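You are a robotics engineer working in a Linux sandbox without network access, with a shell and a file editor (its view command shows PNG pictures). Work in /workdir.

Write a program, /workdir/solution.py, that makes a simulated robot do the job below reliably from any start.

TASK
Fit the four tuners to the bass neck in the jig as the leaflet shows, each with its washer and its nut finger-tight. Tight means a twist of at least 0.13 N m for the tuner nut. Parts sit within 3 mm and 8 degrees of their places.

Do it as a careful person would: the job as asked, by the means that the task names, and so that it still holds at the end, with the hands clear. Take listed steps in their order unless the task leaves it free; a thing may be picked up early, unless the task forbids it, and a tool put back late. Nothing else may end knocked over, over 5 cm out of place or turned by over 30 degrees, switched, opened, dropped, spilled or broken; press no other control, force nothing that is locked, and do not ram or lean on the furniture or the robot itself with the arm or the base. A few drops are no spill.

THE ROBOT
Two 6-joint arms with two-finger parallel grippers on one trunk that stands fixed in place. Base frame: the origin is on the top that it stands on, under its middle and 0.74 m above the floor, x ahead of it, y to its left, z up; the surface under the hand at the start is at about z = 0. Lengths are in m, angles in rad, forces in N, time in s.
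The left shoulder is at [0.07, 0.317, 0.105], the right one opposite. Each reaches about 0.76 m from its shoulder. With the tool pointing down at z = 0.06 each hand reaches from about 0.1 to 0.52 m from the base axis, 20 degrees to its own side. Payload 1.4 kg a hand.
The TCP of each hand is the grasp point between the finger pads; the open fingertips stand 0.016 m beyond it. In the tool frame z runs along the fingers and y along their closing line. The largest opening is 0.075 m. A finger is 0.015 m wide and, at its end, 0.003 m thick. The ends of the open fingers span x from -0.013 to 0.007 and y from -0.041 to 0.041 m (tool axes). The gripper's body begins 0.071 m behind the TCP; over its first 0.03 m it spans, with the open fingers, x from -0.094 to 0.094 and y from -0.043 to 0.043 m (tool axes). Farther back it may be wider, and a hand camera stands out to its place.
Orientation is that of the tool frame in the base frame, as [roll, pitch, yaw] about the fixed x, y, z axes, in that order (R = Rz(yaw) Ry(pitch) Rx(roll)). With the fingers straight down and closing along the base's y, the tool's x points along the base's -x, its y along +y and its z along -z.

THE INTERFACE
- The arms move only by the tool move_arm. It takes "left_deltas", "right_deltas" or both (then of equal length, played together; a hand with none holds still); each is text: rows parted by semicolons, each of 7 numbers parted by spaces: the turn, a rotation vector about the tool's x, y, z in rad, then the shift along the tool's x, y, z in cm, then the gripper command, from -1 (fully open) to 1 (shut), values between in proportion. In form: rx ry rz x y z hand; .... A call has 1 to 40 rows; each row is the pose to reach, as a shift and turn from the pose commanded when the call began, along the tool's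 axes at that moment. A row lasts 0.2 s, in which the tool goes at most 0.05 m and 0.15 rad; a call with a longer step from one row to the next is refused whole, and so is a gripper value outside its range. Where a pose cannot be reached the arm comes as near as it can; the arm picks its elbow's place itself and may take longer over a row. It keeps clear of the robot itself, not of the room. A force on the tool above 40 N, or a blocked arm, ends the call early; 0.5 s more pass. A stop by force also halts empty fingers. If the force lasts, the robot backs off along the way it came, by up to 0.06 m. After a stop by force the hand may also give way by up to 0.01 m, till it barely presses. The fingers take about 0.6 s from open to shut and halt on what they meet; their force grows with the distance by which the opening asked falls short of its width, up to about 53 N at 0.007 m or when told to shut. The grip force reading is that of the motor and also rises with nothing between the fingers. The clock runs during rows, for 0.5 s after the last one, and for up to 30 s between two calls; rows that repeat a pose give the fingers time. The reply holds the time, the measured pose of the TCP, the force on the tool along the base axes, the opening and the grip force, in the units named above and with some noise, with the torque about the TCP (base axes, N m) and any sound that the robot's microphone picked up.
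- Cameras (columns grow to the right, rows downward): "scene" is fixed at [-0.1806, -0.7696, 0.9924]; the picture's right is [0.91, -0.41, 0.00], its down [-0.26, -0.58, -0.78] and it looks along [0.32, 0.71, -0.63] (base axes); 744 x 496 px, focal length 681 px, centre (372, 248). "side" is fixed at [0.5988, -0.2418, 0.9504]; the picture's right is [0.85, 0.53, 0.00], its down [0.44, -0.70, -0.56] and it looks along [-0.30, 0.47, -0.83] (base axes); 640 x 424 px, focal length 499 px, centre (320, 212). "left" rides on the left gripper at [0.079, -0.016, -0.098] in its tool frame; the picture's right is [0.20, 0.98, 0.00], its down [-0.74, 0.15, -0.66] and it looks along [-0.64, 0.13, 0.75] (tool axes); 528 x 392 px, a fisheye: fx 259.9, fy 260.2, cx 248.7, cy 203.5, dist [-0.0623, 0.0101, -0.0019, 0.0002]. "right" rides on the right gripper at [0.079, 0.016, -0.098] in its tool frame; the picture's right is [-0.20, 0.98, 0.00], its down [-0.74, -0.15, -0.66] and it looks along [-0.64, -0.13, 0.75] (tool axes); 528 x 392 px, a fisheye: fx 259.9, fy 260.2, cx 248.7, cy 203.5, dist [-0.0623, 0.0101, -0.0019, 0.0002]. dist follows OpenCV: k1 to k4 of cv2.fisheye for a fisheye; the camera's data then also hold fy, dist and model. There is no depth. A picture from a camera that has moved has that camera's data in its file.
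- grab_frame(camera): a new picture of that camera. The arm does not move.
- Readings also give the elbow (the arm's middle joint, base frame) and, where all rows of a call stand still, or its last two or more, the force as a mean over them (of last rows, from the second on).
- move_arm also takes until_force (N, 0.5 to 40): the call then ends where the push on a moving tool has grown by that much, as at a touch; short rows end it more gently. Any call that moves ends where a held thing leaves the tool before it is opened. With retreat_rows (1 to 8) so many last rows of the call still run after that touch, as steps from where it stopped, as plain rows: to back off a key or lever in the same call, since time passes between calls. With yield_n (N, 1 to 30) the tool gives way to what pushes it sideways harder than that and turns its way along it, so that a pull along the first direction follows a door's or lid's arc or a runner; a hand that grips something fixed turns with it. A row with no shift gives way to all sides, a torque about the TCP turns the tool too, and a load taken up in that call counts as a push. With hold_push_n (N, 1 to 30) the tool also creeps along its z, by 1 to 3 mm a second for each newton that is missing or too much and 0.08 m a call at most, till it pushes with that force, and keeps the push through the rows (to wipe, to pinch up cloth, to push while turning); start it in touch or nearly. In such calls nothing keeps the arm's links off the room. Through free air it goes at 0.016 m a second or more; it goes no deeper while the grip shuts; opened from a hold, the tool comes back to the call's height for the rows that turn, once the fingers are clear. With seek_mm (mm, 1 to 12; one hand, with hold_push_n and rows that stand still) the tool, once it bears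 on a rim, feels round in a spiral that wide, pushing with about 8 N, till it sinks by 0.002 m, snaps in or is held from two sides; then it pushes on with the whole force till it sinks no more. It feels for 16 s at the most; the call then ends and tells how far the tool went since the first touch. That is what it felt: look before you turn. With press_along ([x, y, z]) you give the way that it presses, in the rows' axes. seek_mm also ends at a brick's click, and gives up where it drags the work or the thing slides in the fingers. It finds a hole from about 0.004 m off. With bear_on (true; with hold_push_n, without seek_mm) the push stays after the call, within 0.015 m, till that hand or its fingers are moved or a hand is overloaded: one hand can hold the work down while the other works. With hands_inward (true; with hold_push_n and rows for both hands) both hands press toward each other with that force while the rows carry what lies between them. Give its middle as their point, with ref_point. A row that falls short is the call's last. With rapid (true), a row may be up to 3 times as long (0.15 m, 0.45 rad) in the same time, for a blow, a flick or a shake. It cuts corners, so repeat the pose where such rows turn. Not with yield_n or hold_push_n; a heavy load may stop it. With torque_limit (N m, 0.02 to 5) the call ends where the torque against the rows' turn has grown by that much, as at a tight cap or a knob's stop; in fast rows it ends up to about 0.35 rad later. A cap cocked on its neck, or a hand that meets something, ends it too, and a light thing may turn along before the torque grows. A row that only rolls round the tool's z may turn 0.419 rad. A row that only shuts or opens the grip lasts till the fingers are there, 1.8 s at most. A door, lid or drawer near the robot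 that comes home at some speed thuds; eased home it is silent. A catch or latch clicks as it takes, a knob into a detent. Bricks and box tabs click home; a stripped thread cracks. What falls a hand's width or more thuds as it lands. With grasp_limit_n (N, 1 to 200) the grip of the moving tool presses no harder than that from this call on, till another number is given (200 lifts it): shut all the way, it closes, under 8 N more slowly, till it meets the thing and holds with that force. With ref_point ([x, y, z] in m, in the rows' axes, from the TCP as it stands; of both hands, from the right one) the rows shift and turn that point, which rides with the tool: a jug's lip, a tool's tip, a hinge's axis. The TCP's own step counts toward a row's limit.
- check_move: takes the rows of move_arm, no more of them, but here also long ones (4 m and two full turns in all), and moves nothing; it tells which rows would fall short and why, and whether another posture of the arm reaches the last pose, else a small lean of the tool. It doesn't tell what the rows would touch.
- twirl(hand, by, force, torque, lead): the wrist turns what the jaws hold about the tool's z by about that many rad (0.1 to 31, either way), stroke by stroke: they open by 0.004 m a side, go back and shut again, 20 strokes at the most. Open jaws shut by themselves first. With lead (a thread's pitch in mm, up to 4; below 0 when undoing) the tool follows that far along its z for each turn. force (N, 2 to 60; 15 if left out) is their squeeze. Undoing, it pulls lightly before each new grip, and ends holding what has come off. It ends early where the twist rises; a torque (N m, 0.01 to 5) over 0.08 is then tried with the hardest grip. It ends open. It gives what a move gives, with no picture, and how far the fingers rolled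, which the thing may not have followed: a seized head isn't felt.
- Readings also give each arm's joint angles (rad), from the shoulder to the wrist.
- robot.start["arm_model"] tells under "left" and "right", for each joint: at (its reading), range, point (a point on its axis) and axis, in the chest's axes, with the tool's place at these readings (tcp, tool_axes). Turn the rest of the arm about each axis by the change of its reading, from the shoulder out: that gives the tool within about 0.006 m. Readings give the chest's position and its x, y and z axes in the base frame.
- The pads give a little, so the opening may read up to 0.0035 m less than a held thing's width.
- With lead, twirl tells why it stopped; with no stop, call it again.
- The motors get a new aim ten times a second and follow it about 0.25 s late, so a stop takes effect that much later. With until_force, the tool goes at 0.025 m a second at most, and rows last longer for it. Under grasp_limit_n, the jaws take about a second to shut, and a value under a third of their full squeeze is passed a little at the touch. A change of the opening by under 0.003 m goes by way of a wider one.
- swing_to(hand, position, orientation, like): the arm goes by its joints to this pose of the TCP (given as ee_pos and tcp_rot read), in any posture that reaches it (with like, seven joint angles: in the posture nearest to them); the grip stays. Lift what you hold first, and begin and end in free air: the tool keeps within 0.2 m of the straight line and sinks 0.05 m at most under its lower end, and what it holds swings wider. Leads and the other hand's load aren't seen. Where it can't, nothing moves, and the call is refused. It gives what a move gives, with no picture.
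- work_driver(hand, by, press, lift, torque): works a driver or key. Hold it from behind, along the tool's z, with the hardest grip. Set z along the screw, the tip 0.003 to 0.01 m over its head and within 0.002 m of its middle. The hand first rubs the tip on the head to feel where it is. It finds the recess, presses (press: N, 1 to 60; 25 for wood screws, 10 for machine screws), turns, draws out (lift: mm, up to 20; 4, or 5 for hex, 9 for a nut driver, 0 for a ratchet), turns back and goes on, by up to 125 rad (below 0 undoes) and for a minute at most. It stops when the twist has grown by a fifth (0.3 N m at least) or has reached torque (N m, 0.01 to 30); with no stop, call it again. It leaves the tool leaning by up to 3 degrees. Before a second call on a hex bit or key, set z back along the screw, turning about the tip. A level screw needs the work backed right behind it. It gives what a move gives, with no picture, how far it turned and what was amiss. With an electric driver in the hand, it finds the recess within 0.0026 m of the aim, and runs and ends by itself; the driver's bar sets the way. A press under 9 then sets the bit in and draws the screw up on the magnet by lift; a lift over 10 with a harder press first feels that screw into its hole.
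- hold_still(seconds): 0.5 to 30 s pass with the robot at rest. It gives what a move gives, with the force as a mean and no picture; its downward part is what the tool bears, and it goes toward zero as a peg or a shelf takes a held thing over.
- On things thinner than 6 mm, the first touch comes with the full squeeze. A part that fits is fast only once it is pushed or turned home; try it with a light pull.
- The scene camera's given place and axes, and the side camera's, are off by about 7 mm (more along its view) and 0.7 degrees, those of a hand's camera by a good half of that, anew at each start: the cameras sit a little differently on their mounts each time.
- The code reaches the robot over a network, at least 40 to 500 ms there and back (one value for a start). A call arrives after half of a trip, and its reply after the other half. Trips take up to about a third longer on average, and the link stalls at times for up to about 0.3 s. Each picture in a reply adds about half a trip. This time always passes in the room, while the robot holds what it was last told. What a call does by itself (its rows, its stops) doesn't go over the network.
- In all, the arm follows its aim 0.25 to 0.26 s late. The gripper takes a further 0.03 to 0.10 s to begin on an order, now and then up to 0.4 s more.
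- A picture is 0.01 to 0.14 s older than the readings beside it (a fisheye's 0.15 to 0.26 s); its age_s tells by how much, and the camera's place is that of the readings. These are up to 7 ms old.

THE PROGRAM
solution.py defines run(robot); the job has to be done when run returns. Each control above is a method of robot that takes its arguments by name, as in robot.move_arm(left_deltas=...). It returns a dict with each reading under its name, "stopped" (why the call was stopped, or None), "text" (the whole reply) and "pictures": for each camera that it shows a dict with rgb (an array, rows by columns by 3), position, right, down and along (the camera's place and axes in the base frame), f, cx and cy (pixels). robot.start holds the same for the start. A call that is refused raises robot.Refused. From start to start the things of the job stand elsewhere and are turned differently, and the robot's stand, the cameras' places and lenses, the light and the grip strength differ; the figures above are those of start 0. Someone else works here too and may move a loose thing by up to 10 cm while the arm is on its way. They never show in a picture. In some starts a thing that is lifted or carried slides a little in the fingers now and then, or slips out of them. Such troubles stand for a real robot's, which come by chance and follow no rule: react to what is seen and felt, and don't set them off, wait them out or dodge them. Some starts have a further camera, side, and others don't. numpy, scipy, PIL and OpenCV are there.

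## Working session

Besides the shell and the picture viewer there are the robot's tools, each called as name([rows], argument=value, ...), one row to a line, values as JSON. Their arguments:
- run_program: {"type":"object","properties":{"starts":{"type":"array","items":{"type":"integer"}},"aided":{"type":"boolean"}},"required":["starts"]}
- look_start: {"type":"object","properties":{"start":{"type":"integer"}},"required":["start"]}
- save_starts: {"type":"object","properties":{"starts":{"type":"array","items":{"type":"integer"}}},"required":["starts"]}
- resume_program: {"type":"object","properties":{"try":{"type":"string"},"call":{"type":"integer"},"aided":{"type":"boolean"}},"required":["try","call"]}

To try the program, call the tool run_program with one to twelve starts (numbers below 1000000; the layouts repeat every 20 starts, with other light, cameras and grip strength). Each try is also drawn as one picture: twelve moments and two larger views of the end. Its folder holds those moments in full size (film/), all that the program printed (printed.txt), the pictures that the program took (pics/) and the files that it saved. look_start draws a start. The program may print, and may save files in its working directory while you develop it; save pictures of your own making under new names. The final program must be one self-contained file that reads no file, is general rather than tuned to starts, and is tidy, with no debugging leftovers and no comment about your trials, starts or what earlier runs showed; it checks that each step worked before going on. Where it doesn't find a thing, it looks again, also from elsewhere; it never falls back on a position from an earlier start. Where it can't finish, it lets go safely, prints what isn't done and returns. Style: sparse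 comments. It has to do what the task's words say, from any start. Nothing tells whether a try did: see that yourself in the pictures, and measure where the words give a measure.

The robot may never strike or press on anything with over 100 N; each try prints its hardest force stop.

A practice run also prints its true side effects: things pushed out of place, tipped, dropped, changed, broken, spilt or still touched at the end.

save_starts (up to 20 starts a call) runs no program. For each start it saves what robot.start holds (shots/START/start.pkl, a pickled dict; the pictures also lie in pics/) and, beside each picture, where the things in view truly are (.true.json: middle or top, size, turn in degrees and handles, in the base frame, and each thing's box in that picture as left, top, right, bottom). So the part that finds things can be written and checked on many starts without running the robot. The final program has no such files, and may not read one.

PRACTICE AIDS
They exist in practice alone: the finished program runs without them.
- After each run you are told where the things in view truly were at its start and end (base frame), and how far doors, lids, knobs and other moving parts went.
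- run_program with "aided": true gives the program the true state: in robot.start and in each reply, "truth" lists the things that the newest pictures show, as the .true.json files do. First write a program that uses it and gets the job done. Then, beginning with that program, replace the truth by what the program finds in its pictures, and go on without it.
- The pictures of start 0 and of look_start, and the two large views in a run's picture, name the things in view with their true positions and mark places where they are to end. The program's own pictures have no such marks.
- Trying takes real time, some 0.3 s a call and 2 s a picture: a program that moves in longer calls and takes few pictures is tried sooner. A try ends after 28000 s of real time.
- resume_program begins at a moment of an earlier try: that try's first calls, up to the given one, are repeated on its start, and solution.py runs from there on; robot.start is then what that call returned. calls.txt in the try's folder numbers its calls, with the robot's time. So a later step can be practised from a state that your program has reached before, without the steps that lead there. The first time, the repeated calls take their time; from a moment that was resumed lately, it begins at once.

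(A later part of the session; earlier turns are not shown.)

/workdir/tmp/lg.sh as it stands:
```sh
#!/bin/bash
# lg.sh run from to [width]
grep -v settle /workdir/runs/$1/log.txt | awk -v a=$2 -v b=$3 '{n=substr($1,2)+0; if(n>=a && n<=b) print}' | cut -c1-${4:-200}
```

run_program(starts=[28,29,30,31,32,33,34,35,36,37,38,39])

```text
start 28: the program ran to its end; ended at 398 s after 165 calls; force stops 0; side effects: none; picture: runs/019_start28/film.png
truly, at the start (base frame, m): bass neck middle [0.458, -0.018, 0.016], turned -90.0 degrees; bass tuner middle [0.353, 0.315, 0.027], turned -85.0 degrees; tuner washer middle [0.338, 0.125, 0.016], turned 90.0 degrees; bass tuner middle [0.499, 0.428, 0.027], turned -120.0 degrees; tuner washer middle [0.338, 0.085, 0.016], turned 90.0 degrees; bass tuner middle [0.18, 0.359, 0.027], turned 3.0 degrees; tuner washer middle [0.338, 0.045, 0.016], turned 90.0 degrees; bass tuner middle [0.363, 0.185, 0.027], turned -95.0 degrees; tuner washer middle [0.338, 0.005, 0.016], turned 90.0 degrees; tuner nut middle [0.384, 0.237, 0.004], turned -6.0 degrees; tuner nut middle [0.294, 0.163, 0.004], turned 96.0 degrees; tuner nut middle [0.291, 0.061, 0.004], turned -159.0 degrees; tuner nut middle [0.25, 0.098, 0.014], turned -117.0 degrees; scrap tray middle [0.392, -0.345, 0.016], turned -90.0 degrees; blown tube middle [0.247, -0.355, 0.052], turned -90.0 degrees; thumb nut middle [0.297, -0.454, 0.067], turned -90.0 degrees
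truly, at the end (base frame, m): bass neck middle [0.458, -0.018, 0.016], turned -90.0 degrees; bass tuner middle [0.213, -0.157, 0.039], turned 90.0 degrees; tuner washer middle [0.338, 0.125, 0.016], turned 90.0 degrees; bass tuner middle [0.213, -0.098, 0.039], turned 89.0 degrees; tuner washer middle [0.338, 0.085, 0.016], turned 90.0 degrees; bass tuner middle [0.18, 0.359, 0.027], turned 3.0 degrees; tuner washer middle [0.338, 0.045, 0.016], turned 90.0 degrees; bass tuner middle [0.301, -0.087, 0.039], turned -89.0 degrees; tuner washer middle [0.338, 0.005, 0.016], turned 90.0 degrees; tuner nut middle [0.384, 0.237, 0.004], turned -6.0 degrees; tuner nut middle [0.294, 0.163, 0.004], turned 96.0 degrees; tuner nut middle [0.291, 0.061, 0.004], turned -159.0 degrees; tuner nut middle [0.25, 0.098, 0.014], turned -117.0 degrees; blown tube middle [0.247, -0.355, 0.052], turned -90.0 degrees; thumb nut middle [0.297, -0.454, 0.067], turned -90.0 degrees; scrap tray middle [0.392, -0.345, 0.016], turned -90.0 degrees

start 29: the program ran to its end; ended at 1762 s after 619 calls; force stops 0; side effects: none; picture: runs/019_start29/film.png
truly, at the start (base frame, m): bass neck middle [0.466, 0.034, 0.016], turned -91.0 degrees; bass tuner middle [0.314, 0.317, 0.027], turned -90.0 degrees; tuner washer middle [0.342, 0.055, 0.016], turned 90.0 degrees; bass tuner middle [0.442, 0.374, 0.027], turned -104.0 degrees; tuner washer middle [0.342, 0.015, 0.016], turned 90.0 degrees; bass tuner middle [0.367, 0.238, 0.027], turned -144.0 degrees; tuner washer middle [0.341, -0.025, 0.016], turned 90.0 degrees; bass tuner middle [0.364, 0.127, 0.027], turned -100.0 degrees; tuner washer middle [0.341, -0.065, 0.016], turned 90.0 degrees; tuner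 nut middle [0.373, -0.124, 0.004], turned 93.0 degrees; tuner nut middle [0.271, 0.205, 0.014], turned -86.0 degrees; tuner nut middle [0.241, 0.081, 0.014], turned -96.0 degrees; tuner nut middle [0.283, -0.046, 0.009], turned -1.0 degrees; scrap tray middle [0.392, -0.395, 0.016], turned -90.0 degrees; blown tube middle [0.247, -0.405, 0.052], turned -90.0 degrees; tube rest middle [0.247, -0.405, 0.01], turned -90.0 degrees
truly, at the end (base frame, m): bass neck middle [0.257, 0.015, 0.04], turned -90.0 degrees; bass tuner middle [0.301, -0.139, 0.039], turned -92.0 degrees; tuner washer middle [0.233, -0.154, 0.039], turned -6.0 degrees; bass tuner middle [0.301, -0.197, 0.039], turned -92.0 degrees; tuner washer middle [0.281, -0.132, 0.039], turned 44.0 degrees; bass tuner middle [0.213, -0.148, 0.039], turned 88.0 degrees; tuner washer middle [0.233, -0.212, 0.039], turned 76.0 degrees; bass tuner middle [0.213, -0.206, 0.039], turned 88.0 degrees; tuner washer middle [0.281, -0.19, 0.039], turned 75.0 degrees; tuner nut middle [0.281, -0.19, 0.043], turned 97.0 degrees; tuner nut middle [0.233, -0.154, 0.043], turned -136.0 degrees; tuner nut middle [0.281, -0.132, 0.043], turned -126.0 degrees; tuner nut middle [0.233, -0.212, 0.043], turned -27.0 degrees; blown tube middle [0.247, -0.405, 0.052], turned -90.0 degrees; scrap tray middle [0.392, -0.395, 0.016], turned -90.0 degrees; tube rest middle [0.247, -0.405, 0.01], turned -90.0 degrees

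start 30: the program ran to its end; ended at 320 s after 149 calls; force stops 0; side effects: none; picture: runs/019_start30/film.png
truly, at the start (base frame, m): bass neck middle [0.421, 0.026, 0.016], turned -92.0 degrees; bass tuner middle [0.345, 0.431, 0.027], turned 99.0 degrees; tuner washer middle [0.288, 0.125, 0.016], turned 90.0 degrees; bass tuner middle [0.308, 0.329, 0.027], turned -89.0 degrees; tuner washer middle [0.288, 0.085, 0.016], turned 90.0 degrees; bass tuner middle [0.169, 0.358, 0.027], turned -79.0 degrees; tuner washer middle [0.288, 0.045, 0.016], turned 90.0 degrees; bass tuner middle [0.315, 0.187, 0.027], turned -90.0 degrees; tuner washer middle [0.288, 0.005, 0.016], turned 90.0 degrees; tuner nut middle [0.288, -0.06, 0.004], turned 91.0 degrees; tuner nut middle [0.242, 0.177, 0.004], turned -164.0 degrees; tuner nut middle [0.202, 0.248, 0.014], turned 19.0 degrees; tuner nut middle [0.205, -0.018, 0.014], turned 12.0 degrees; scrap tray middle [0.342, -0.345, 0.016], turned -90.0 degrees; thumb nut middle [0.247, -0.454, 0.067], turned -90.0 degrees; tube rest middle [0.197, -0.355, 0.01], turned -90.0 degrees
truly, at the end (base frame, m): bass neck middle [0.421, 0.026, 0.016], turned -92.0 degrees; bass tuner middle [0.251, -0.088, 0.039], turned -90.0 degrees; tuner washer middle [0.288, 0.125, 0.016], turned 90.0 degrees; bass tuner middle [0.163, -0.156, 0.039], turned 88.0 degrees; tuner washer middle [0.288, 0.085, 0.016], turned 90.0 degrees; bass tuner middle [0.169, 0.358, 0.027], turned -79.0 degrees; tuner washer middle [0.288, 0.045, 0.016], turned 90.0 degrees; bass tuner middle [0.163, -0.098, 0.039], turned 90.0 degrees; tuner washer middle [0.288, 0.005, 0.016], turned 90.0 degrees; tuner nut middle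 [0.288, -0.06, 0.004], turned 91.0 degrees; tuner nut middle [0.242, 0.177, 0.004], turned -164.0 degrees; tuner nut middle [0.202, 0.248, 0.014], turned 19.0 degrees; tuner nut middle [0.205, -0.018, 0.014], turned 12.0 degrees; blown tube middle [0.197, -0.355, 0.052], turned -90.0 degrees; scrap tray middle [0.342, -0.345, 0.016], turned -90.0 degrees; thumb nut middle [0.247, -0.454, 0.067], turned -90.0 degrees

start 31: the program ran to its end; ended at 1859 s after 643 calls; force stops 0; side effects: none; picture: runs/019_start31/film.png
truly, at the start (base frame, m): bass neck middle [0.475, 0.055, 0.016], turned -90.0 degrees; bass tuner middle [0.229, 0.365, 0.027], turned -106.0 degrees; tuner washer middle [0.314, 0.078, 0.016], turned 91.0 degrees; bass tuner middle [0.351, 0.329, 0.027], turned -137.0 degrees; tuner washer middle [0.315, 0.038, 0.016], turned 91.0 degrees; bass tuner middle [0.347, 0.201, 0.027], turned -90.0 degrees; tuner washer middle [0.316, -0.002, 0.016], turned 91.0 degrees; bass tuner middle [0.351, 0.144, 0.027], turned -91.0 degrees; tuner washer middle [0.317, -0.042, 0.016], turned 91.0 degrees; tuner nut middle [0.328, -0.147, 0.004], turned 29.0 degrees; tuner nut middle [0.26, 0.073, 0.014], turned -16.0 degrees; tuner nut middle [0.256, -0.029, 0.014], turned -17.0 degrees; tuner nut middle [0.241, 0.015, 0.014], turned 50.0 degrees; scrap tray middle [0.392, -0.395, 0.016], turned -90.0 degrees; blown tube middle [0.247, -0.405, 0.052], turned -90.0 degrees; tube rest middle [0.247, -0.405, 0.01], turned -90.0 degrees
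truly, at the end (base frame, m): bass neck middle [0.257, 0.015, 0.04], turned -90.0 degrees; bass tuner middle [0.301, -0.196, 0.039], turned -92.0 degrees; tuner washer middle [0.233, -0.154, 0.039], turned 166.0 degrees; bass tuner middle [0.301, -0.139, 0.039], turned -92.0 degrees; tuner washer middle [0.281, -0.133, 0.039], turned 122.0 degrees; bass tuner middle [0.213, -0.148, 0.039], turned 88.0 degrees; tuner washer middle [0.232, -0.212, 0.039], turned 59.0 degrees; bass tuner middle [0.213, -0.206, 0.039], turned 88.0 degrees; tuner washer middle [0.281, -0.19, 0.039], turned 77.0 degrees; tuner nut middle [0.281, -0.19, 0.043], turned 35.0 degrees; tuner nut middle [0.233, -0.154, 0.043], turned -11.0 degrees; tuner nut middle [0.233, -0.212, 0.043], turned -93.0 degrees; tuner nut middle [0.281, -0.132, 0.043], turned -10.0 degrees; blown tube middle [0.247, -0.405, 0.052], turned -90.0 degrees; scrap tray middle [0.392, -0.395, 0.016], turned -90.0 degrees; tube rest middle [0.247, -0.405, 0.01], turned -90.0 degrees

start 32: the program ran to its end; ended at 3092 s after 1451 calls; force stops 0; side effects: none; picture: runs/019_start32/film.png
truly, at the start (base frame, m): bass neck middle [0.476, -0.021, 0.016], turned -90.0 degrees; bass tuner middle [0.42, 0.375, 0.027], turned -36.0 degrees; tuner washer middle [0.348, -0.033, 0.016], turned 80.0 degrees; bass tuner middle [0.16, 0.21, 0.027], turned -168.0 degrees; tuner washer middle [0.341, -0.073, 0.016], turned 80.0 degrees; bass tuner middle [0.364, 0.269, 0.027], turned 10.0 degrees; tuner washer middle [0.334, -0.112, 0.016], turned 80.0 degrees; bass tuner middle [0.371, 0.095, 0.027], turned -63.0 degrees; tuner washer middle [0.327, -0.151, 0.016], turned 80.0 degrees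; tuner nut middle [0.182, 0.113, 0.004], turned -65.0 degrees; tuner nut middle [0.316, 0.389, 0.004], turned 28.0 degrees; tuner nut middle [0.401, -0.025, 0.012], turned 149.0 degrees; tuner nut middle [0.205, -0.044, 0.004], turned -79.0 degrees; scrap tray middle [0.392, -0.395, 0.016], turned -90.0 degrees; blown tube middle [0.247, -0.405, 0.052], turned -90.0 degrees; tube rest middle [0.247, -0.405, 0.01], turned -90.0 degrees
truly, at the end (base frame, m): bass neck middle [0.256, 0.016, 0.04], turned -90.0 degrees; bass tuner middle [0.212, -0.148, 0.039], turned 90.0 degrees; tuner washer middle [0.28, -0.133, 0.04], turned 67.0 degrees; bass tuner middle [0.213, -0.206, 0.039], turned 90.0 degrees; tuner washer middle [0.233, -0.212, 0.039], turned 82.0 degrees; bass tuner middle [0.3, -0.138, 0.041], turned -90.0 degrees; tuner washer middle [0.28, -0.19, 0.04], turned 52.0 degrees; bass tuner middle [0.301, -0.196, 0.039], turned -90.0 degrees; tuner washer middle [0.328, -0.152, 0.016], turned 80.0 degrees; tuner nut middle [0.182, 0.113, 0.004], turned -65.0 degrees; tuner nut middle [0.316, 0.389, 0.004], turned 28.0 degrees; tuner nut middle [0.401, -0.026, 0.012], turned 149.0 degrees; tuner nut middle [0.181, -0.049, 0.004], turned -92.0 degrees; blown tube middle [0.247, -0.405, 0.052], turned -90.0 degrees; scrap tray middle [0.392, -0.395, 0.016], turned -90.0 degrees; tube rest middle [0.247, -0.405, 0.01], turned -90.0 degrees

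start 33: the program ran to its end; ended at 1890 s after 788 calls; force stops 0; side effects: none; picture: runs/019_start33/film.png
truly, at the start (base frame, m): bass neck middle [0.475, -0.005, 0.016], turned -89.0 degrees; bass tuner middle [0.365, 0.299, 0.027], turned -90.0 degrees; tuner washer middle [0.345, 0.076, 0.016], turned 88.0 degrees; bass tuner middle [0.322, 0.38, 0.027], turned 27.0 degrees; tuner washer middle [0.344, 0.036, 0.016], turned 88.0 degrees; bass tuner middle [0.505, 0.351, 0.027], turned 55.0 degrees; tuner washer middle [0.343, -0.004, 0.016], turned 88.0 degrees; bass tuner middle [0.357, 0.225, 0.027], turned -43.0 degrees; tuner washer middle [0.341, -0.044, 0.016], turned 88.0 degrees; tuner nut middle [0.24, 0.113, 0.014], turned -5.0 degrees; tuner nut middle [0.185, 0.23, 0.004], turned -107.0 degrees; tuner nut middle [0.27, 0.035, 0.014], turned 100.0 degrees; tuner nut middle [0.284, 0.144, 0.009], turned 27.0 degrees; scrap tray middle [0.392, -0.395, 0.016], turned -90.0 degrees; blown tube middle [0.247, -0.405, 0.052], turned -90.0 degrees; tube rest middle [0.247, -0.405, 0.01], turned -90.0 degrees
truly, at the end (base frame, m): bass neck middle [0.257, 0.016, 0.04], turned -90.0 degrees; bass tuner middle [0.213, -0.206, 0.039], turned 88.0 degrees; tuner washer middle [0.233, -0.154, 0.039], turned -32.0 degrees; bass tuner middle [0.301, -0.139, 0.039], turned -92.0 degrees; tuner washer middle [0.281, -0.132, 0.039], turned 28.0 degrees; bass tuner middle [0.213, -0.148, 0.039], turned 89.0 degrees; tuner washer middle [0.233, -0.212, 0.039], turned 80.0 degrees; bass tuner middle [0.301, -0.197, 0.039], turned -92.0 degrees; tuner washer middle [0.281, -0.19, 0.039], turned 73.0 degrees; tuner nut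 middle [0.233, -0.212, 0.043], turned -145.0 degrees; tuner nut middle [0.233, -0.154, 0.043], turned -180.0 degrees; tuner nut middle [0.281, -0.19, 0.043], turned 26.0 degrees; tuner nut middle [0.281, -0.132, 0.043], turned -69.0 degrees; blown tube middle [0.247, -0.405, 0.052], turned -90.0 degrees; scrap tray middle [0.392, -0.395, 0.016], turned -90.0 degrees; tube rest middle [0.247, -0.405, 0.01], turned -90.0 degrees

start 34: the program ran to its end; ended at 1727 s after 569 calls; force stops 0; side effects: none; picture: runs/019_start34/film.png
truly, at the start (base frame, m): bass neck middle [0.481, 0.012, 0.016], turned -90.0 degrees; bass tuner middle [0.38, 0.288, 0.027], turned -71.0 degrees; tuner washer middle [0.355, 0.069, 0.016], turned 89.0 degrees; bass tuner middle [0.263, 0.382, 0.027], turned -21.0 degrees; tuner washer middle [0.354, 0.029, 0.016], turned 89.0 degrees; bass tuner middle [0.373, -0.122, 0.027], turned 175.0 degrees; tuner washer middle [0.353, -0.011, 0.016], turned 89.0 degrees; bass tuner middle [0.346, 0.133, 0.027], turned -83.0 degrees; tuner washer middle [0.352, -0.051, 0.016], turned 89.0 degrees; tuner nut middle [0.39, 0.192, 0.004], turned 55.0 degrees; tuner nut middle [0.259, 0.013, 0.014], turned -122.0 degrees; tuner nut middle [0.196, 0.073, 0.004], turned 58.0 degrees; tuner nut middle [0.294, -0.054, 0.004], turned 142.0 degrees; scrap tray middle [0.392, -0.395, 0.016], turned -90.0 degrees; blown tube middle [0.247, -0.405, 0.052], turned -90.0 degrees; tube rest middle [0.247, -0.405, 0.01], turned -90.0 degrees
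truly, at the end (base frame, m): bass neck middle [0.257, 0.016, 0.04], turned -90.0 degrees; bass tuner middle [0.301, -0.196, 0.039], turned -90.0 degrees; tuner washer middle [0.233, -0.154, 0.039], turned 167.0 degrees; bass tuner middle [0.213, -0.148, 0.039], turned 88.0 degrees; tuner washer middle [0.281, -0.132, 0.039], turned 125.0 degrees; bass tuner middle [0.213, -0.206, 0.039], turned 88.0 degrees; tuner washer middle [0.233, -0.212, 0.039], turned 77.0 degrees; bass tuner middle [0.301, -0.139, 0.039], turned -92.0 degrees; tuner washer middle [0.281, -0.19, 0.039], turned 77.0 degrees; tuner nut middle [0.233, -0.154, 0.043], turned -87.0 degrees; tuner nut middle [0.233, -0.212, 0.043], turned 21.0 degrees; tuner nut middle [0.281, -0.132, 0.043], turned -83.0 degrees; tuner nut middle [0.281, -0.19, 0.043], turned 89.0 degrees; blown tube middle [0.247, -0.405, 0.052], turned -90.0 degrees; scrap tray middle [0.392, -0.395, 0.016], turned -90.0 degrees; tube rest middle [0.247, -0.405, 0.01], turned -90.0 degrees

start 35: the program ran to its end; ended at 1732 s after 637 calls; force stops 0; side effects: none; picture: runs/019_start35/film.png
truly, at the start (base frame, m): bass neck middle [0.474, -0.014, 0.016], turned -91.0 degrees; bass tuner middle [0.359, 0.351, 0.027], turned -46.0 degrees; tuner washer middle [0.338, 0.075, 0.016], turned 90.0 degrees; bass tuner middle [0.36, 0.269, 0.027], turned -113.0 degrees; tuner washer middle [0.338, 0.035, 0.016], turned 90.0 degrees; bass tuner middle [0.356, 0.195, 0.027], turned -96.0 degrees; tuner washer middle [0.338, -0.005, 0.016], turned 90.0 degrees; bass tuner middle [0.371, 0.132, 0.027], turned -93.0 degrees; tuner washer middle [0.338, -0.045, 0.016], turned 90.0 degrees;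 tuner nut middle [0.239, 0.338, 0.004], turned 162.0 degrees; tuner nut middle [0.349, -0.152, 0.004], turned -62.0 degrees; tuner nut middle [0.275, 0.181, 0.014], turned 37.0 degrees; tuner nut middle [0.337, -0.103, 0.004], turned 86.0 degrees; scrap tray middle [0.392, -0.395, 0.016], turned -90.0 degrees; blown tube middle [0.247, -0.405, 0.052], turned -90.0 degrees; tube rest middle [0.247, -0.405, 0.01], turned -90.0 degrees
truly, at the end (base frame, m): bass neck middle [0.257, 0.015, 0.04], turned -90.0 degrees; bass tuner middle [0.301, -0.196, 0.039], turned -90.0 degrees; tuner washer middle [0.233, -0.155, 0.039], turned -177.0 degrees; bass tuner middle [0.301, -0.139, 0.039], turned -92.0 degrees; tuner washer middle [0.281, -0.132, 0.039], turned 156.0 degrees; bass tuner middle [0.213, -0.148, 0.039], turned 89.0 degrees; tuner washer middle [0.232, -0.212, 0.039], turned 32.0 degrees; bass tuner middle [0.213, -0.206, 0.039], turned 88.0 degrees; tuner washer middle [0.28, -0.19, 0.039], turned 80.0 degrees; tuner nut middle [0.233, -0.154, 0.043], turned -14.0 degrees; tuner nut middle [0.233, -0.212, 0.043], turned -55.0 degrees; tuner nut middle [0.281, -0.132, 0.043], turned -90.0 degrees; tuner nut middle [0.281, -0.19, 0.043], turned 39.0 degrees; blown tube middle [0.247, -0.405, 0.052], turned -90.0 degrees; scrap tray middle [0.392, -0.395, 0.016], turned -90.0 degrees; tube rest middle [0.247, -0.405, 0.01], turned -90.0 degrees

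start 36: the program ran to its end; ended at 1602 s after 567 calls; force stops 0; side effects: none; picture: runs/019_start36/film.png
truly, at the start (base frame, m): bass neck middle [0.473, -0.016, 0.016], turned -89.0 degrees; bass tuner middle [0.376, 0.358, 0.027], turned -88.0 degrees; tuner washer middle [0.338, 0.075, 0.016], turned 90.0 degrees; bass tuner middle [0.352, 0.273, 0.027], turned -88.0 degrees; tuner washer middle [0.338, 0.035, 0.016], turned 90.0 degrees; bass tuner middle [0.305, 0.148, 0.027], turned -156.0 degrees; tuner washer middle [0.338, -0.005, 0.016], turned 90.0 degrees; bass tuner middle [0.535, 0.319, 0.027], turned 25.0 degrees; tuner washer middle [0.338, -0.045, 0.016], turned 90.0 degrees; tuner nut middle [0.296, -0.034, 0.004], turned 172.0 degrees; tuner nut middle [0.272, 0.387, 0.004], turned 148.0 degrees; tuner nut middle [0.344, -0.093, 0.004], turned -166.0 degrees; tuner nut middle [0.216, -0.015, 0.004], turned 96.0 degrees; scrap tray middle [0.392, -0.395, 0.016], turned -90.0 degrees; blown tube middle [0.247, -0.405, 0.052], turned -90.0 degrees; tube rest middle [0.247, -0.405, 0.01], turned -90.0 degrees
truly, at the end (base frame, m): bass neck middle [0.258, 0.016, 0.04], turned -90.0 degrees; bass tuner middle [0.301, -0.197, 0.039], turned -91.0 degrees; tuner washer middle [0.233, -0.154, 0.039], turned -176.0 degrees; bass tuner middle [0.213, -0.206, 0.039], turned 88.0 degrees; tuner washer middle [0.281, -0.132, 0.039], turned 151.0 degrees; bass tuner middle [0.213, -0.148, 0.039], turned 88.0 degrees; tuner washer middle [0.233, -0.212, 0.039], turned 122.0 degrees; bass tuner middle [0.301, -0.139, 0.039], turned -92.0 degrees; tuner washer middle [0.281, -0.19, 0.039], turned 77.0 degrees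; tuner nut middle [0.233, -0.212, 0.043], turned 154.0 degrees; tuner nut middle [0.233, -0.154, 0.043], turned -28.0 degrees; tuner nut middle [0.281, -0.19, 0.043], turned 154.0 degrees; tuner nut middle [0.281, -0.132, 0.043], turned 21.0 degrees; blown tube middle [0.247, -0.405, 0.052], turned -90.0 degrees; scrap tray middle [0.392, -0.395, 0.016], turned -90.0 degrees; tube rest middle [0.247, -0.405, 0.01], turned -90.0 degrees

start 37: the program ran to its end; ended at 1617 s after 588 calls; force stops 0; side effects: none; picture: runs/019_start37/film.png
truly, at the start (base frame, m): bass neck middle [0.467, 0.016, 0.016], turned -90.0 degrees; bass tuner middle [0.518, 0.341, 0.027], turned -77.0 degrees; tuner washer middle [0.338, 0.075, 0.016], turned 90.0 degrees; bass tuner middle [0.21, 0.346, 0.027], turned 39.0 degrees; tuner washer middle [0.338, 0.035, 0.016], turned 90.0 degrees; bass tuner middle [0.32, 0.207, 0.027], turned -61.0 degrees; tuner washer middle [0.338, -0.005, 0.016], turned 90.0 degrees; bass tuner middle [0.363, 0.136, 0.027], turned -89.0 degrees; tuner washer middle [0.338, -0.045, 0.016], turned 90.0 degrees; tuner nut middle [0.253, 0.193, 0.014], turned 78.0 degrees; tuner nut middle [0.395, -0.138, 0.004], turned -77.0 degrees; tuner nut middle [0.208, -0.078, 0.004], turned -61.0 degrees; tuner nut middle [0.394, -0.064, 0.009], turned -108.0 degrees; scrap tray middle [0.392, -0.395, 0.016], turned -90.0 degrees; blown tube middle [0.247, -0.405, 0.052], turned -90.0 degrees; tube rest middle [0.247, -0.405, 0.01], turned -90.0 degrees
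truly, at the end (base frame, m): bass neck middle [0.257, 0.015, 0.04], turned -90.0 degrees; bass tuner middle [0.213, -0.148, 0.039], turned 88.0 degrees; tuner washer middle [0.233, -0.154, 0.039], turned 149.0 degrees; bass tuner middle [0.213, -0.206, 0.039], turned 88.0 degrees; tuner washer middle [0.281, -0.132, 0.039], turned 117.0 degrees; bass tuner middle [0.301, -0.139, 0.039], turned -92.0 degrees; tuner washer middle [0.233, -0.212, 0.039], turned 117.0 degrees; bass tuner middle [0.301, -0.196, 0.039], turned -90.0 degrees; tuner washer middle [0.28, -0.19, 0.039], turned 77.0 degrees; tuner nut middle [0.233, -0.154, 0.043], turned -70.0 degrees; tuner nut middle [0.281, -0.19, 0.043], turned -81.0 degrees; tuner nut middle [0.233, -0.212, 0.043], turned 150.0 degrees; tuner nut middle [0.281, -0.132, 0.043], turned -83.0 degrees; blown tube middle [0.247, -0.405, 0.052], turned -90.0 degrees; scrap tray middle [0.392, -0.395, 0.016], turned -90.0 degrees; tube rest middle [0.247, -0.405, 0.01], turned -90.0 degrees

start 38: the program ran to its end; ended at 1887 s after 761 calls; force stops 0; side effects: none; picture: runs/019_start38/film.png
truly, at the start (base frame, m): bass neck middle [0.467, 0.016, 0.016], turned -90.0 degrees; bass tuner middle [0.365, 0.299, 0.027], turned -90.0 degrees; tuner washer middle [0.32, 0.101, 0.016], turned 93.0 degrees; bass tuner middle [0.364, 0.187, 0.027], turned -101.0 degrees; tuner washer middle [0.322, 0.061, 0.016], turned 93.0 degrees; bass tuner middle [0.414, 0.385, 0.027], turned -5.0 degrees; tuner washer middle [0.324, 0.021, 0.016], turned 93.0 degrees; bass tuner middle [0.188, 0.362, 0.027], turned -160.0 degrees; tuner washer middle [0.326, -0.019, 0.016], turned 93.0 degrees;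 tuner nut middle [0.262, 0.197, 0.014], turned -89.0 degrees; tuner nut middle [0.298, 0.367, 0.004], turned 11.0 degrees; tuner nut middle [0.196, -0.032, 0.004], turned 10.0 degrees; tuner nut middle [0.184, 0.16, 0.004], turned 73.0 degrees; scrap tray middle [0.392, -0.395, 0.016], turned -90.0 degrees; blown tube middle [0.247, -0.405, 0.052], turned -90.0 degrees; tube rest middle [0.247, -0.405, 0.01], turned -90.0 degrees
truly, at the end (base frame, m): bass neck middle [0.257, 0.016, 0.04], turned -90.0 degrees; bass tuner middle [0.213, -0.148, 0.039], turned 88.0 degrees; tuner washer middle [0.233, -0.154, 0.039], turned -171.0 degrees; bass tuner middle [0.213, -0.205, 0.039], turned 88.0 degrees; tuner washer middle [0.281, -0.132, 0.039], turned 144.0 degrees; bass tuner middle [0.301, -0.196, 0.039], turned -91.0 degrees; tuner washer middle [0.233, -0.212, 0.039], turned 99.0 degrees; bass tuner middle [0.301, -0.138, 0.039], turned -92.0 degrees; tuner washer middle [0.281, -0.19, 0.039], turned 59.0 degrees; tuner nut middle [0.233, -0.212, 0.043], turned 152.0 degrees; tuner nut middle [0.233, -0.154, 0.043], turned -146.0 degrees; tuner nut middle [0.281, -0.19, 0.043], turned -85.0 degrees; tuner nut middle [0.281, -0.132, 0.043], turned -87.0 degrees; blown tube middle [0.247, -0.405, 0.052], turned -90.0 degrees; scrap tray middle [0.392, -0.395, 0.016], turned -90.0 degrees; tube rest middle [0.247, -0.405, 0.01], turned -90.0 degrees

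start 39: the program ran to its end; ended at 357 s after 161 calls; force stops 0; side effects: none; picture: runs/019_start39/film.png
truly, at the start (base frame, m): bass neck middle [0.47, -0.019, 0.016], turned -90.0 degrees; bass tuner middle [0.457, 0.298, 0.027], turned -82.0 degrees; tuner washer middle [0.338, 0.08, 0.016], turned 89.0 degrees; bass tuner middle [0.443, 0.384, 0.027], turned -65.0 degrees; tuner washer middle [0.337, 0.04, 0.016], turned 89.0 degrees; bass tuner middle [0.355, 0.242, 0.027], turned -73.0 degrees; tuner washer middle [0.337, 0.0, 0.016], turned 89.0 degrees; bass tuner middle [0.169, 0.332, 0.027], turned -125.0 degrees; tuner washer middle [0.336, -0.04, 0.016], turned 89.0 degrees; tuner nut middle [0.189, -0.007, 0.004], turned 77.0 degrees; tuner nut middle [0.317, 0.166, 0.004], turned -148.0 degrees; tuner nut middle [0.271, -0.068, 0.014], turned -66.0 degrees; tuner nut middle [0.401, 0.015, 0.008], turned -171.0 degrees; scrap tray middle [0.392, -0.395, 0.016], turned -90.0 degrees; blown tube middle [0.247, -0.405, 0.052], turned -90.0 degrees; tube rest middle [0.247, -0.405, 0.01], turned -90.0 degrees
truly, at the end (base frame, m): bass neck middle [0.47, -0.019, 0.016], turned -90.0 degrees; bass tuner middle [0.301, -0.138, 0.039], turned -91.0 degrees; tuner washer middle [0.338, 0.08, 0.016], turned 89.0 degrees; bass tuner middle [0.213, -0.207, 0.039], turned 92.0 degrees; tuner washer middle [0.337, 0.04, 0.016], turned 89.0 degrees; bass tuner middle [0.301, -0.196, 0.039], turned -90.0 degrees; tuner washer middle [0.337, 0.0, 0.016], turned 89.0 degrees; bass tuner middle [0.169, 0.332, 0.027], turned -125.0 degrees; tuner washer middle [0.336, -0.04, 0.016], turned 89.0 degrees; tuner nut middle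 [0.189, -0.007, 0.004], turned 77.0 degrees; tuner nut middle [0.317, 0.166, 0.004], turned -148.0 degrees; tuner nut middle [0.271, -0.068, 0.014], turned -66.0 degrees; tuner nut middle [0.407, 0.014, 0.004], turned -179.0 degrees; blown tube middle [0.247, -0.405, 0.052], turned -90.0 degrees; scrap tray middle [0.392, -0.395, 0.016], turned -90.0 degrees; tube rest middle [0.247, -0.405, 0.01], turned -90.0 degrees
```

```bash
cd /workdir; rm -rf tmp/src_019; cp -r src tmp/src_019; for s in 28 29 30 31 32 33 34 35 36 37 38 39; do echo "== $s"; grep -E "Trouble|Not done|All four|Traceback|rake |inspect |seek " runs/019_start$s/log.txt | grep -v MARK | cut -c1-170 | awk '{k=$0; sub(/^\[[^]]*\] /,"",k); if(k!=p) print; p=k}' | head -14; done; df -h /workdir | tail -1; du -sh runs
```

```text
== 28
[106 250] Trouble: the fingers do not get down round a tuner.
[141 332] Trouble: no tuner can be picked up.
[165 397] Not done: 1 tuners to seat, 1 neck to fit, 4 washers to put on, 4 nuts to tighten.
== 29
[33 58] inspect [282. -54.  11.]
[41 74] rake UprightNut left 14.52 [279.1 -53.9   7.7] [18.  -0.2  0. ] [12, 12, 12, 12, 12, 12, 12, 12, 12, 12]
[49 99] seek [279.1 -53.9   7.7]
[125 278] Trouble: the left arm stopped: stopped in row 8 (left hand): the held thing left the tool; the commanded pose is now the measured one.
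[128 282] seek [291.4 258.   85.2]
[154 343] Trouble: the fingers do not get down round a tuner.
[619 1762] All four tuners are fitted.
== 30
[127 267] Trouble: no tuner can be picked up.
[149 320] Not done: 1 tuners to seat, 1 neck to fit, 4 washers to put on, 4 nuts to tighten.
== 31
[52 113] Trouble: the fingers missed a tuner.
[55 118] seek [422.9 124.8  27. ]
[643 1858] All four tuners are fitted.
== 32
[96 183] Trouble: a tuner is no longer where it was.
[98 186] seek [341.4 263.7  27. ]
[289 589] rake Washer right 24.17 [ 321.  -136.9   16. ] [ 22.5 -13.    0. ] [23, 23, 23, 23, 23, 23, 23, 23, 23, 23, 18, 16]
[296 606] seek [ 321.  -136.9   16. ]
[308 631] inspect [534. 156.  11.]
[315 648] inspect [ 54. 196.  11.]
[321 664] inspect [604. 206.  11.]
[353 722] inspect [622. 462.  11.]
[359 736] inspect [534. 160.  11.]
[365 752] inspect [534.  58.  11.]
[371 766] inspect [596. 198.  11.]
[402 832] inspect [622. 462.  11.]
[409 848] inspect [534. 160.  11.]
[415 864] inspect [534.  58.  11.]
== 33
[33 53] rake LeaningNut left 14.25 [290.4 143.8   9.1] [19.9 -1.8  0. ] [11, 11, 11, 11, 11, 11, 8, 3, 3, 3]
[40 72] seek [290.4 143.8   9.1]
[46 81] inspect [294. 146.  11.]
[52 94] inspect [264. 192.  11.]
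[58 106] inspect [102. 212.  11.]
[64 120] inspect [262. -60.  11.]
[271 533] Trouble: the neck is no longer where it was.
[788 1890] All four tuners are fitted.
== 34
[569 1727] All four tuners are fitted.
== 35
[36 61] Trouble: a tuner is no longer where it was.
[38 65] seek [334.7 126.5  27. ]
[220 461] Trouble: the neck is no longer where it was.
[637 1732] All four tuners are fitted.
== 36
[567 1602] All four tuners are fitted.
== 37
[33 54] rake LeaningNut right 17.05 [397.7 -47.2   8.3] [25.8 -3.1  0. ] [9, 9, 9, 9, 9, 9, 9, 9, 6, 3, 3, 3]
[41 76] seek [397.7 -47.2   8.3]
[142 304] Trouble: a tuner is no longer where it was.
[144 307] seek [527.2 358.5  27. ]
[588 1617] All four tuners are fitted.
== 38
[129 256] Trouble: a tuner is no longer where it was.
[131 258] seek [398.9 407.4  27. ]
[277 539] Trouble: the headstock has caught on a tuner.
[326 617] Trouble: a tuner sits oddly in the fingers.
[761 1887] All four tuners are fitted.
== 39
[33 59] rake LeaningNut left 17.96 [382.5  24.7   8. ] [19.6 -4.   0. ] [9, 9, 9, 9, 9, 9, 6, 4, 4, 4]
[40 78] seek [382.5  24.7   8. ]
[138 301] Trouble: no tuner can be picked up.
[161 357] Not done: 1 tuners to seat, 1 neck to fit, 4 washers to put on, 4 nuts to tighten.
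/dev/vda        252G   12G   70G  15% /
9.1G	runs
```

```bash
cd /workdir; tmp/lg.sh 019_start28 80 145 170; echo; tmp/lg.sh 019_start30 100 130 170;  echo; tmp/lg.sh 019_start39 130 140 170; for s in 28:141 30:127 39:138; do python tmp/map.py 019_start${s%:*} ${s#*:}; cp v/a.png v/m${s%:*}.png; done; python -c "
import cv2,numpy as np
cv2.imwrite('v/a.png',np.vstack([cv2.imread(f'v/m{s}.png')[100:] for s in (28,30,39)]))"
```

```text
[80 177]  put [ 0.2 -0.5  0.2] [ 1.   0.8 -0.5]
[82 181] fetch tuner right 0.51 [159.3 109.    0. ] 0
[85 192] look right {'board', 'jig', 'neck'}  [ 0.9 -0.4 -0.3 -0.1  0.  -0.1]
[85 192]  confirm tuner 0.83 [-1.2  0.9 -0.  -0.  -0.  -0.6]
[86 195]  down [ 0.7 -0.   1.8] [ 0.8 -0.1  0. ]
[87 196]  grip tuner 12.8 [ 0.7 -0.4  1.5] [-0.3 -2.6  0.3]
[89 198] look right {'board', 'jig', 'neck'}  [-0.5  0.2 -0.1 -0.   0.   0.1]
[89 198]  hold 0.72 [ 0.3 -0.1  0.1 -0.1  1.1  0.4] 12.8
[91 205] look right {'board', 'jig', 'neck'}  [ 0.1  0.4  0.3  0.1 -0.   0.1]
[91 205]  hold 0.81 [-0.7  0.1 -0.   0.1 -0.   0.4] 12.8
[96 219]  home 1 1 [ 0.4 -0.4 -1.1 -0.2 -0.3 -0.1] [ 0.4 -0.2  0.4]
[99 224] MARK seat_tuner
[99 224] shift tuner left 1.3 [445.8 472.5  -0. ] 10
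[102 235] look left set()  [0. 0. 0. 0. 0. 0.]
[102 235]  confirm tuner 0.97 [ 1.9  1.  -0.   0.   0.  -1.7]
[103 238]  down [ 1.5 -6.   4.6] [ 1.6 -0.5  1.6]
[106 250] Trouble: the fingers do not get down round a tuner.
[108 253] MARK recover
[108 253] shift tuner left 1.41 [447.7 473.5  -0. ] 10
[111 261] look left set()  [0. 0. 0. 0. 0. 0.]
[111 261]  confirm tuner 0.95 [-0.1 -1.7  0.  -0.  -0.   0.9]
[112 264]  down [-2.3  2.  -5.5] [-1.4 -0.6 -0.6]
[116 277]  grip tuner 12.8 [-0.4  2.6  1.4] [ 0.5 -0.2  0.5]
[118 279] look left set()  [0. 0. 0. 0. 0. 0.]
[118 279]  hold 0.84 [ 0.3  0.2 -0.   0.3  0.3  0.5] 12.8
[118 279]  to [160. 110.   0.]
[121 286] look left {'board', 'jig', 'neck'}  [-0.1 -0.2  0.2 -0.   0.  -0. ]
[121 286]  hold 0.82 [ 0.6  0.8  0.2  0.8  1.2 -0.4] 12.8
[122 288]  put [-0.2  0.5  0.9] [ 1.2 -0.6  3. ]
[124 292] fetch tuner right 0.65 [158.9 110.1   0. ] 0
[127 302] look right {'board', 'jig', 'neck'}  [-0.3  0.3  0.1  0.   0.   0. ]
[127 302]  confirm tuner 0.82 [-0.  -0.6 -0.   0.   0.   1.4]
[128 305]  down [-0.5 -0.7 -1. ] [0.8 1.7 1.2]
[129 307]  grip tuner 12.9 [-0.1 -0.9 -1.1] [-0.1  0.1  0.5]
[131 308] look right {'board', 'jig', 'neck'}  [-0.  -0.2 -0.1 -0.   0.  -0. ]
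[131 308]  hold 0.55 [ 0.1 -0.4 -0.1  0.3 -0.   0.9] 12.9
[133 313] look right {'board', 'jig', 'neck'}  [ 0.1  0.8  0.1  0.2 -0.1  0.1]
[133 313]  hold 0.91 [-0.1  0.4 -0.5 -0.7  1.   0.1] 12.9
[138 328]  home 3 -1 [-0.5 -0.4 -0.4 -0.1 -0.3 -0.2] [1.8 1.2 1.3]
[141 332] MARK seat_tuner
[141 332] Trouble: no tuner can be picked up.
[143 337] MARK recover
[143 337] Trouble: no tuner can be picked up.
[145 340] MARK recover
[145 340] Trouble: no tuner can be picked up.

[100 206]  grip tuner 12.5 [ 0.9 -0.8  1.3] [-0.7 -0.1  0.4]
[102 208] look left {'neck'}  [-0.1 -0.1 -0.1 -0.   0.  -0. ]
[102 208]  hold 0.87 [-0.   0.  -0.3 -0.1  0.2  0.1] 12.5
[102 208]  to [340. -80.   0.]
[104 214] look left {'jig', 'neck', 'board'}  [ 0.3  0.2 -0.3  0.  -0.1  0.1]
[104 214]  hold 0.75 [-0.4 -0.2  0.3  0.1 -0.9 -1. ] 12.5
[105 216]  put [ 0.6 -1.8  4.8] [0.1 0.8 0. ]
[108 223] fetch tuner right 0.38 [340.5 -81.8   0. ] 0
[111 232] look right {'jig', 'neck', 'board'}  [ 1.3 -1.4  0.9 -0.1 -0.2 -0.2]
[111 232]  confirm tuner 0.65 [ 0.4  1.2 -0.  -0.   0.  -1.7]
[112 234]  down [ 0.6 -2.5  2.2] [ 0.2 -0.1  0.5]
[114 239]  grip tuner 12.7 [ 0.5 -0.6  0.4] [ 0.3  0.  -0.2]
[116 241] look right {'jig', 'neck', 'board'}  [ 0.4  0.5  0.3  0.  -0.1  0. ]
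[116 241]  hold 0.89 [-0.8  0.3  0.1 -1.7  1.  -1.3] 12.7
[118 246] look right {'jig', 'neck'}  [-1.1 -0.1 -0.8 -0.1  0.2  0. ]
[118 246]  hold 0.86 [ 0.2 -0.2 -0.1  0.6 -0.5  0.5] 12.7
[124 262]  home 2 1 [ 1.2 -0.7  0.8 -0.2 -0.2 -0.2] [0.  0.4 0.5]
[127 267] MARK seat_tuner
[127 267] Trouble: no tuner can be picked up.
[129 271] MARK recover
[129 271] Trouble: no tuner can be picked up.
[130 273] MARK recover
[130 273] Trouble: no tuner can be picked up.

[130 284] look right {'neck', 'jig', 'board'}  [ 1.  -0.5 -0.  -0.1 -0.1 -0.2]
[130 284]  hold 0.69 [-0.3  0.3 -0.2 -0.4  0.1  0.9] 12.7
[135 297]  home 1 1 [ 0.6 -0.6 -0.9 -0.1 -0.3  0. ] [ 1.9 -0.1 -0.3]
[138 301] MARK seat_tuner
[138 301] Trouble: no tuner can be picked up.
[140 306] MARK recover
[140 306] Trouble: no tuner can be picked up.
[145.4 345.8  -0. ] [('right', []), ('left', [])]
248
[152.8 349.   -0. ] [('right', []), ('left', [])]
169
[114.5 340.9   0. ] [('right', []), ('left', [])]
281
```

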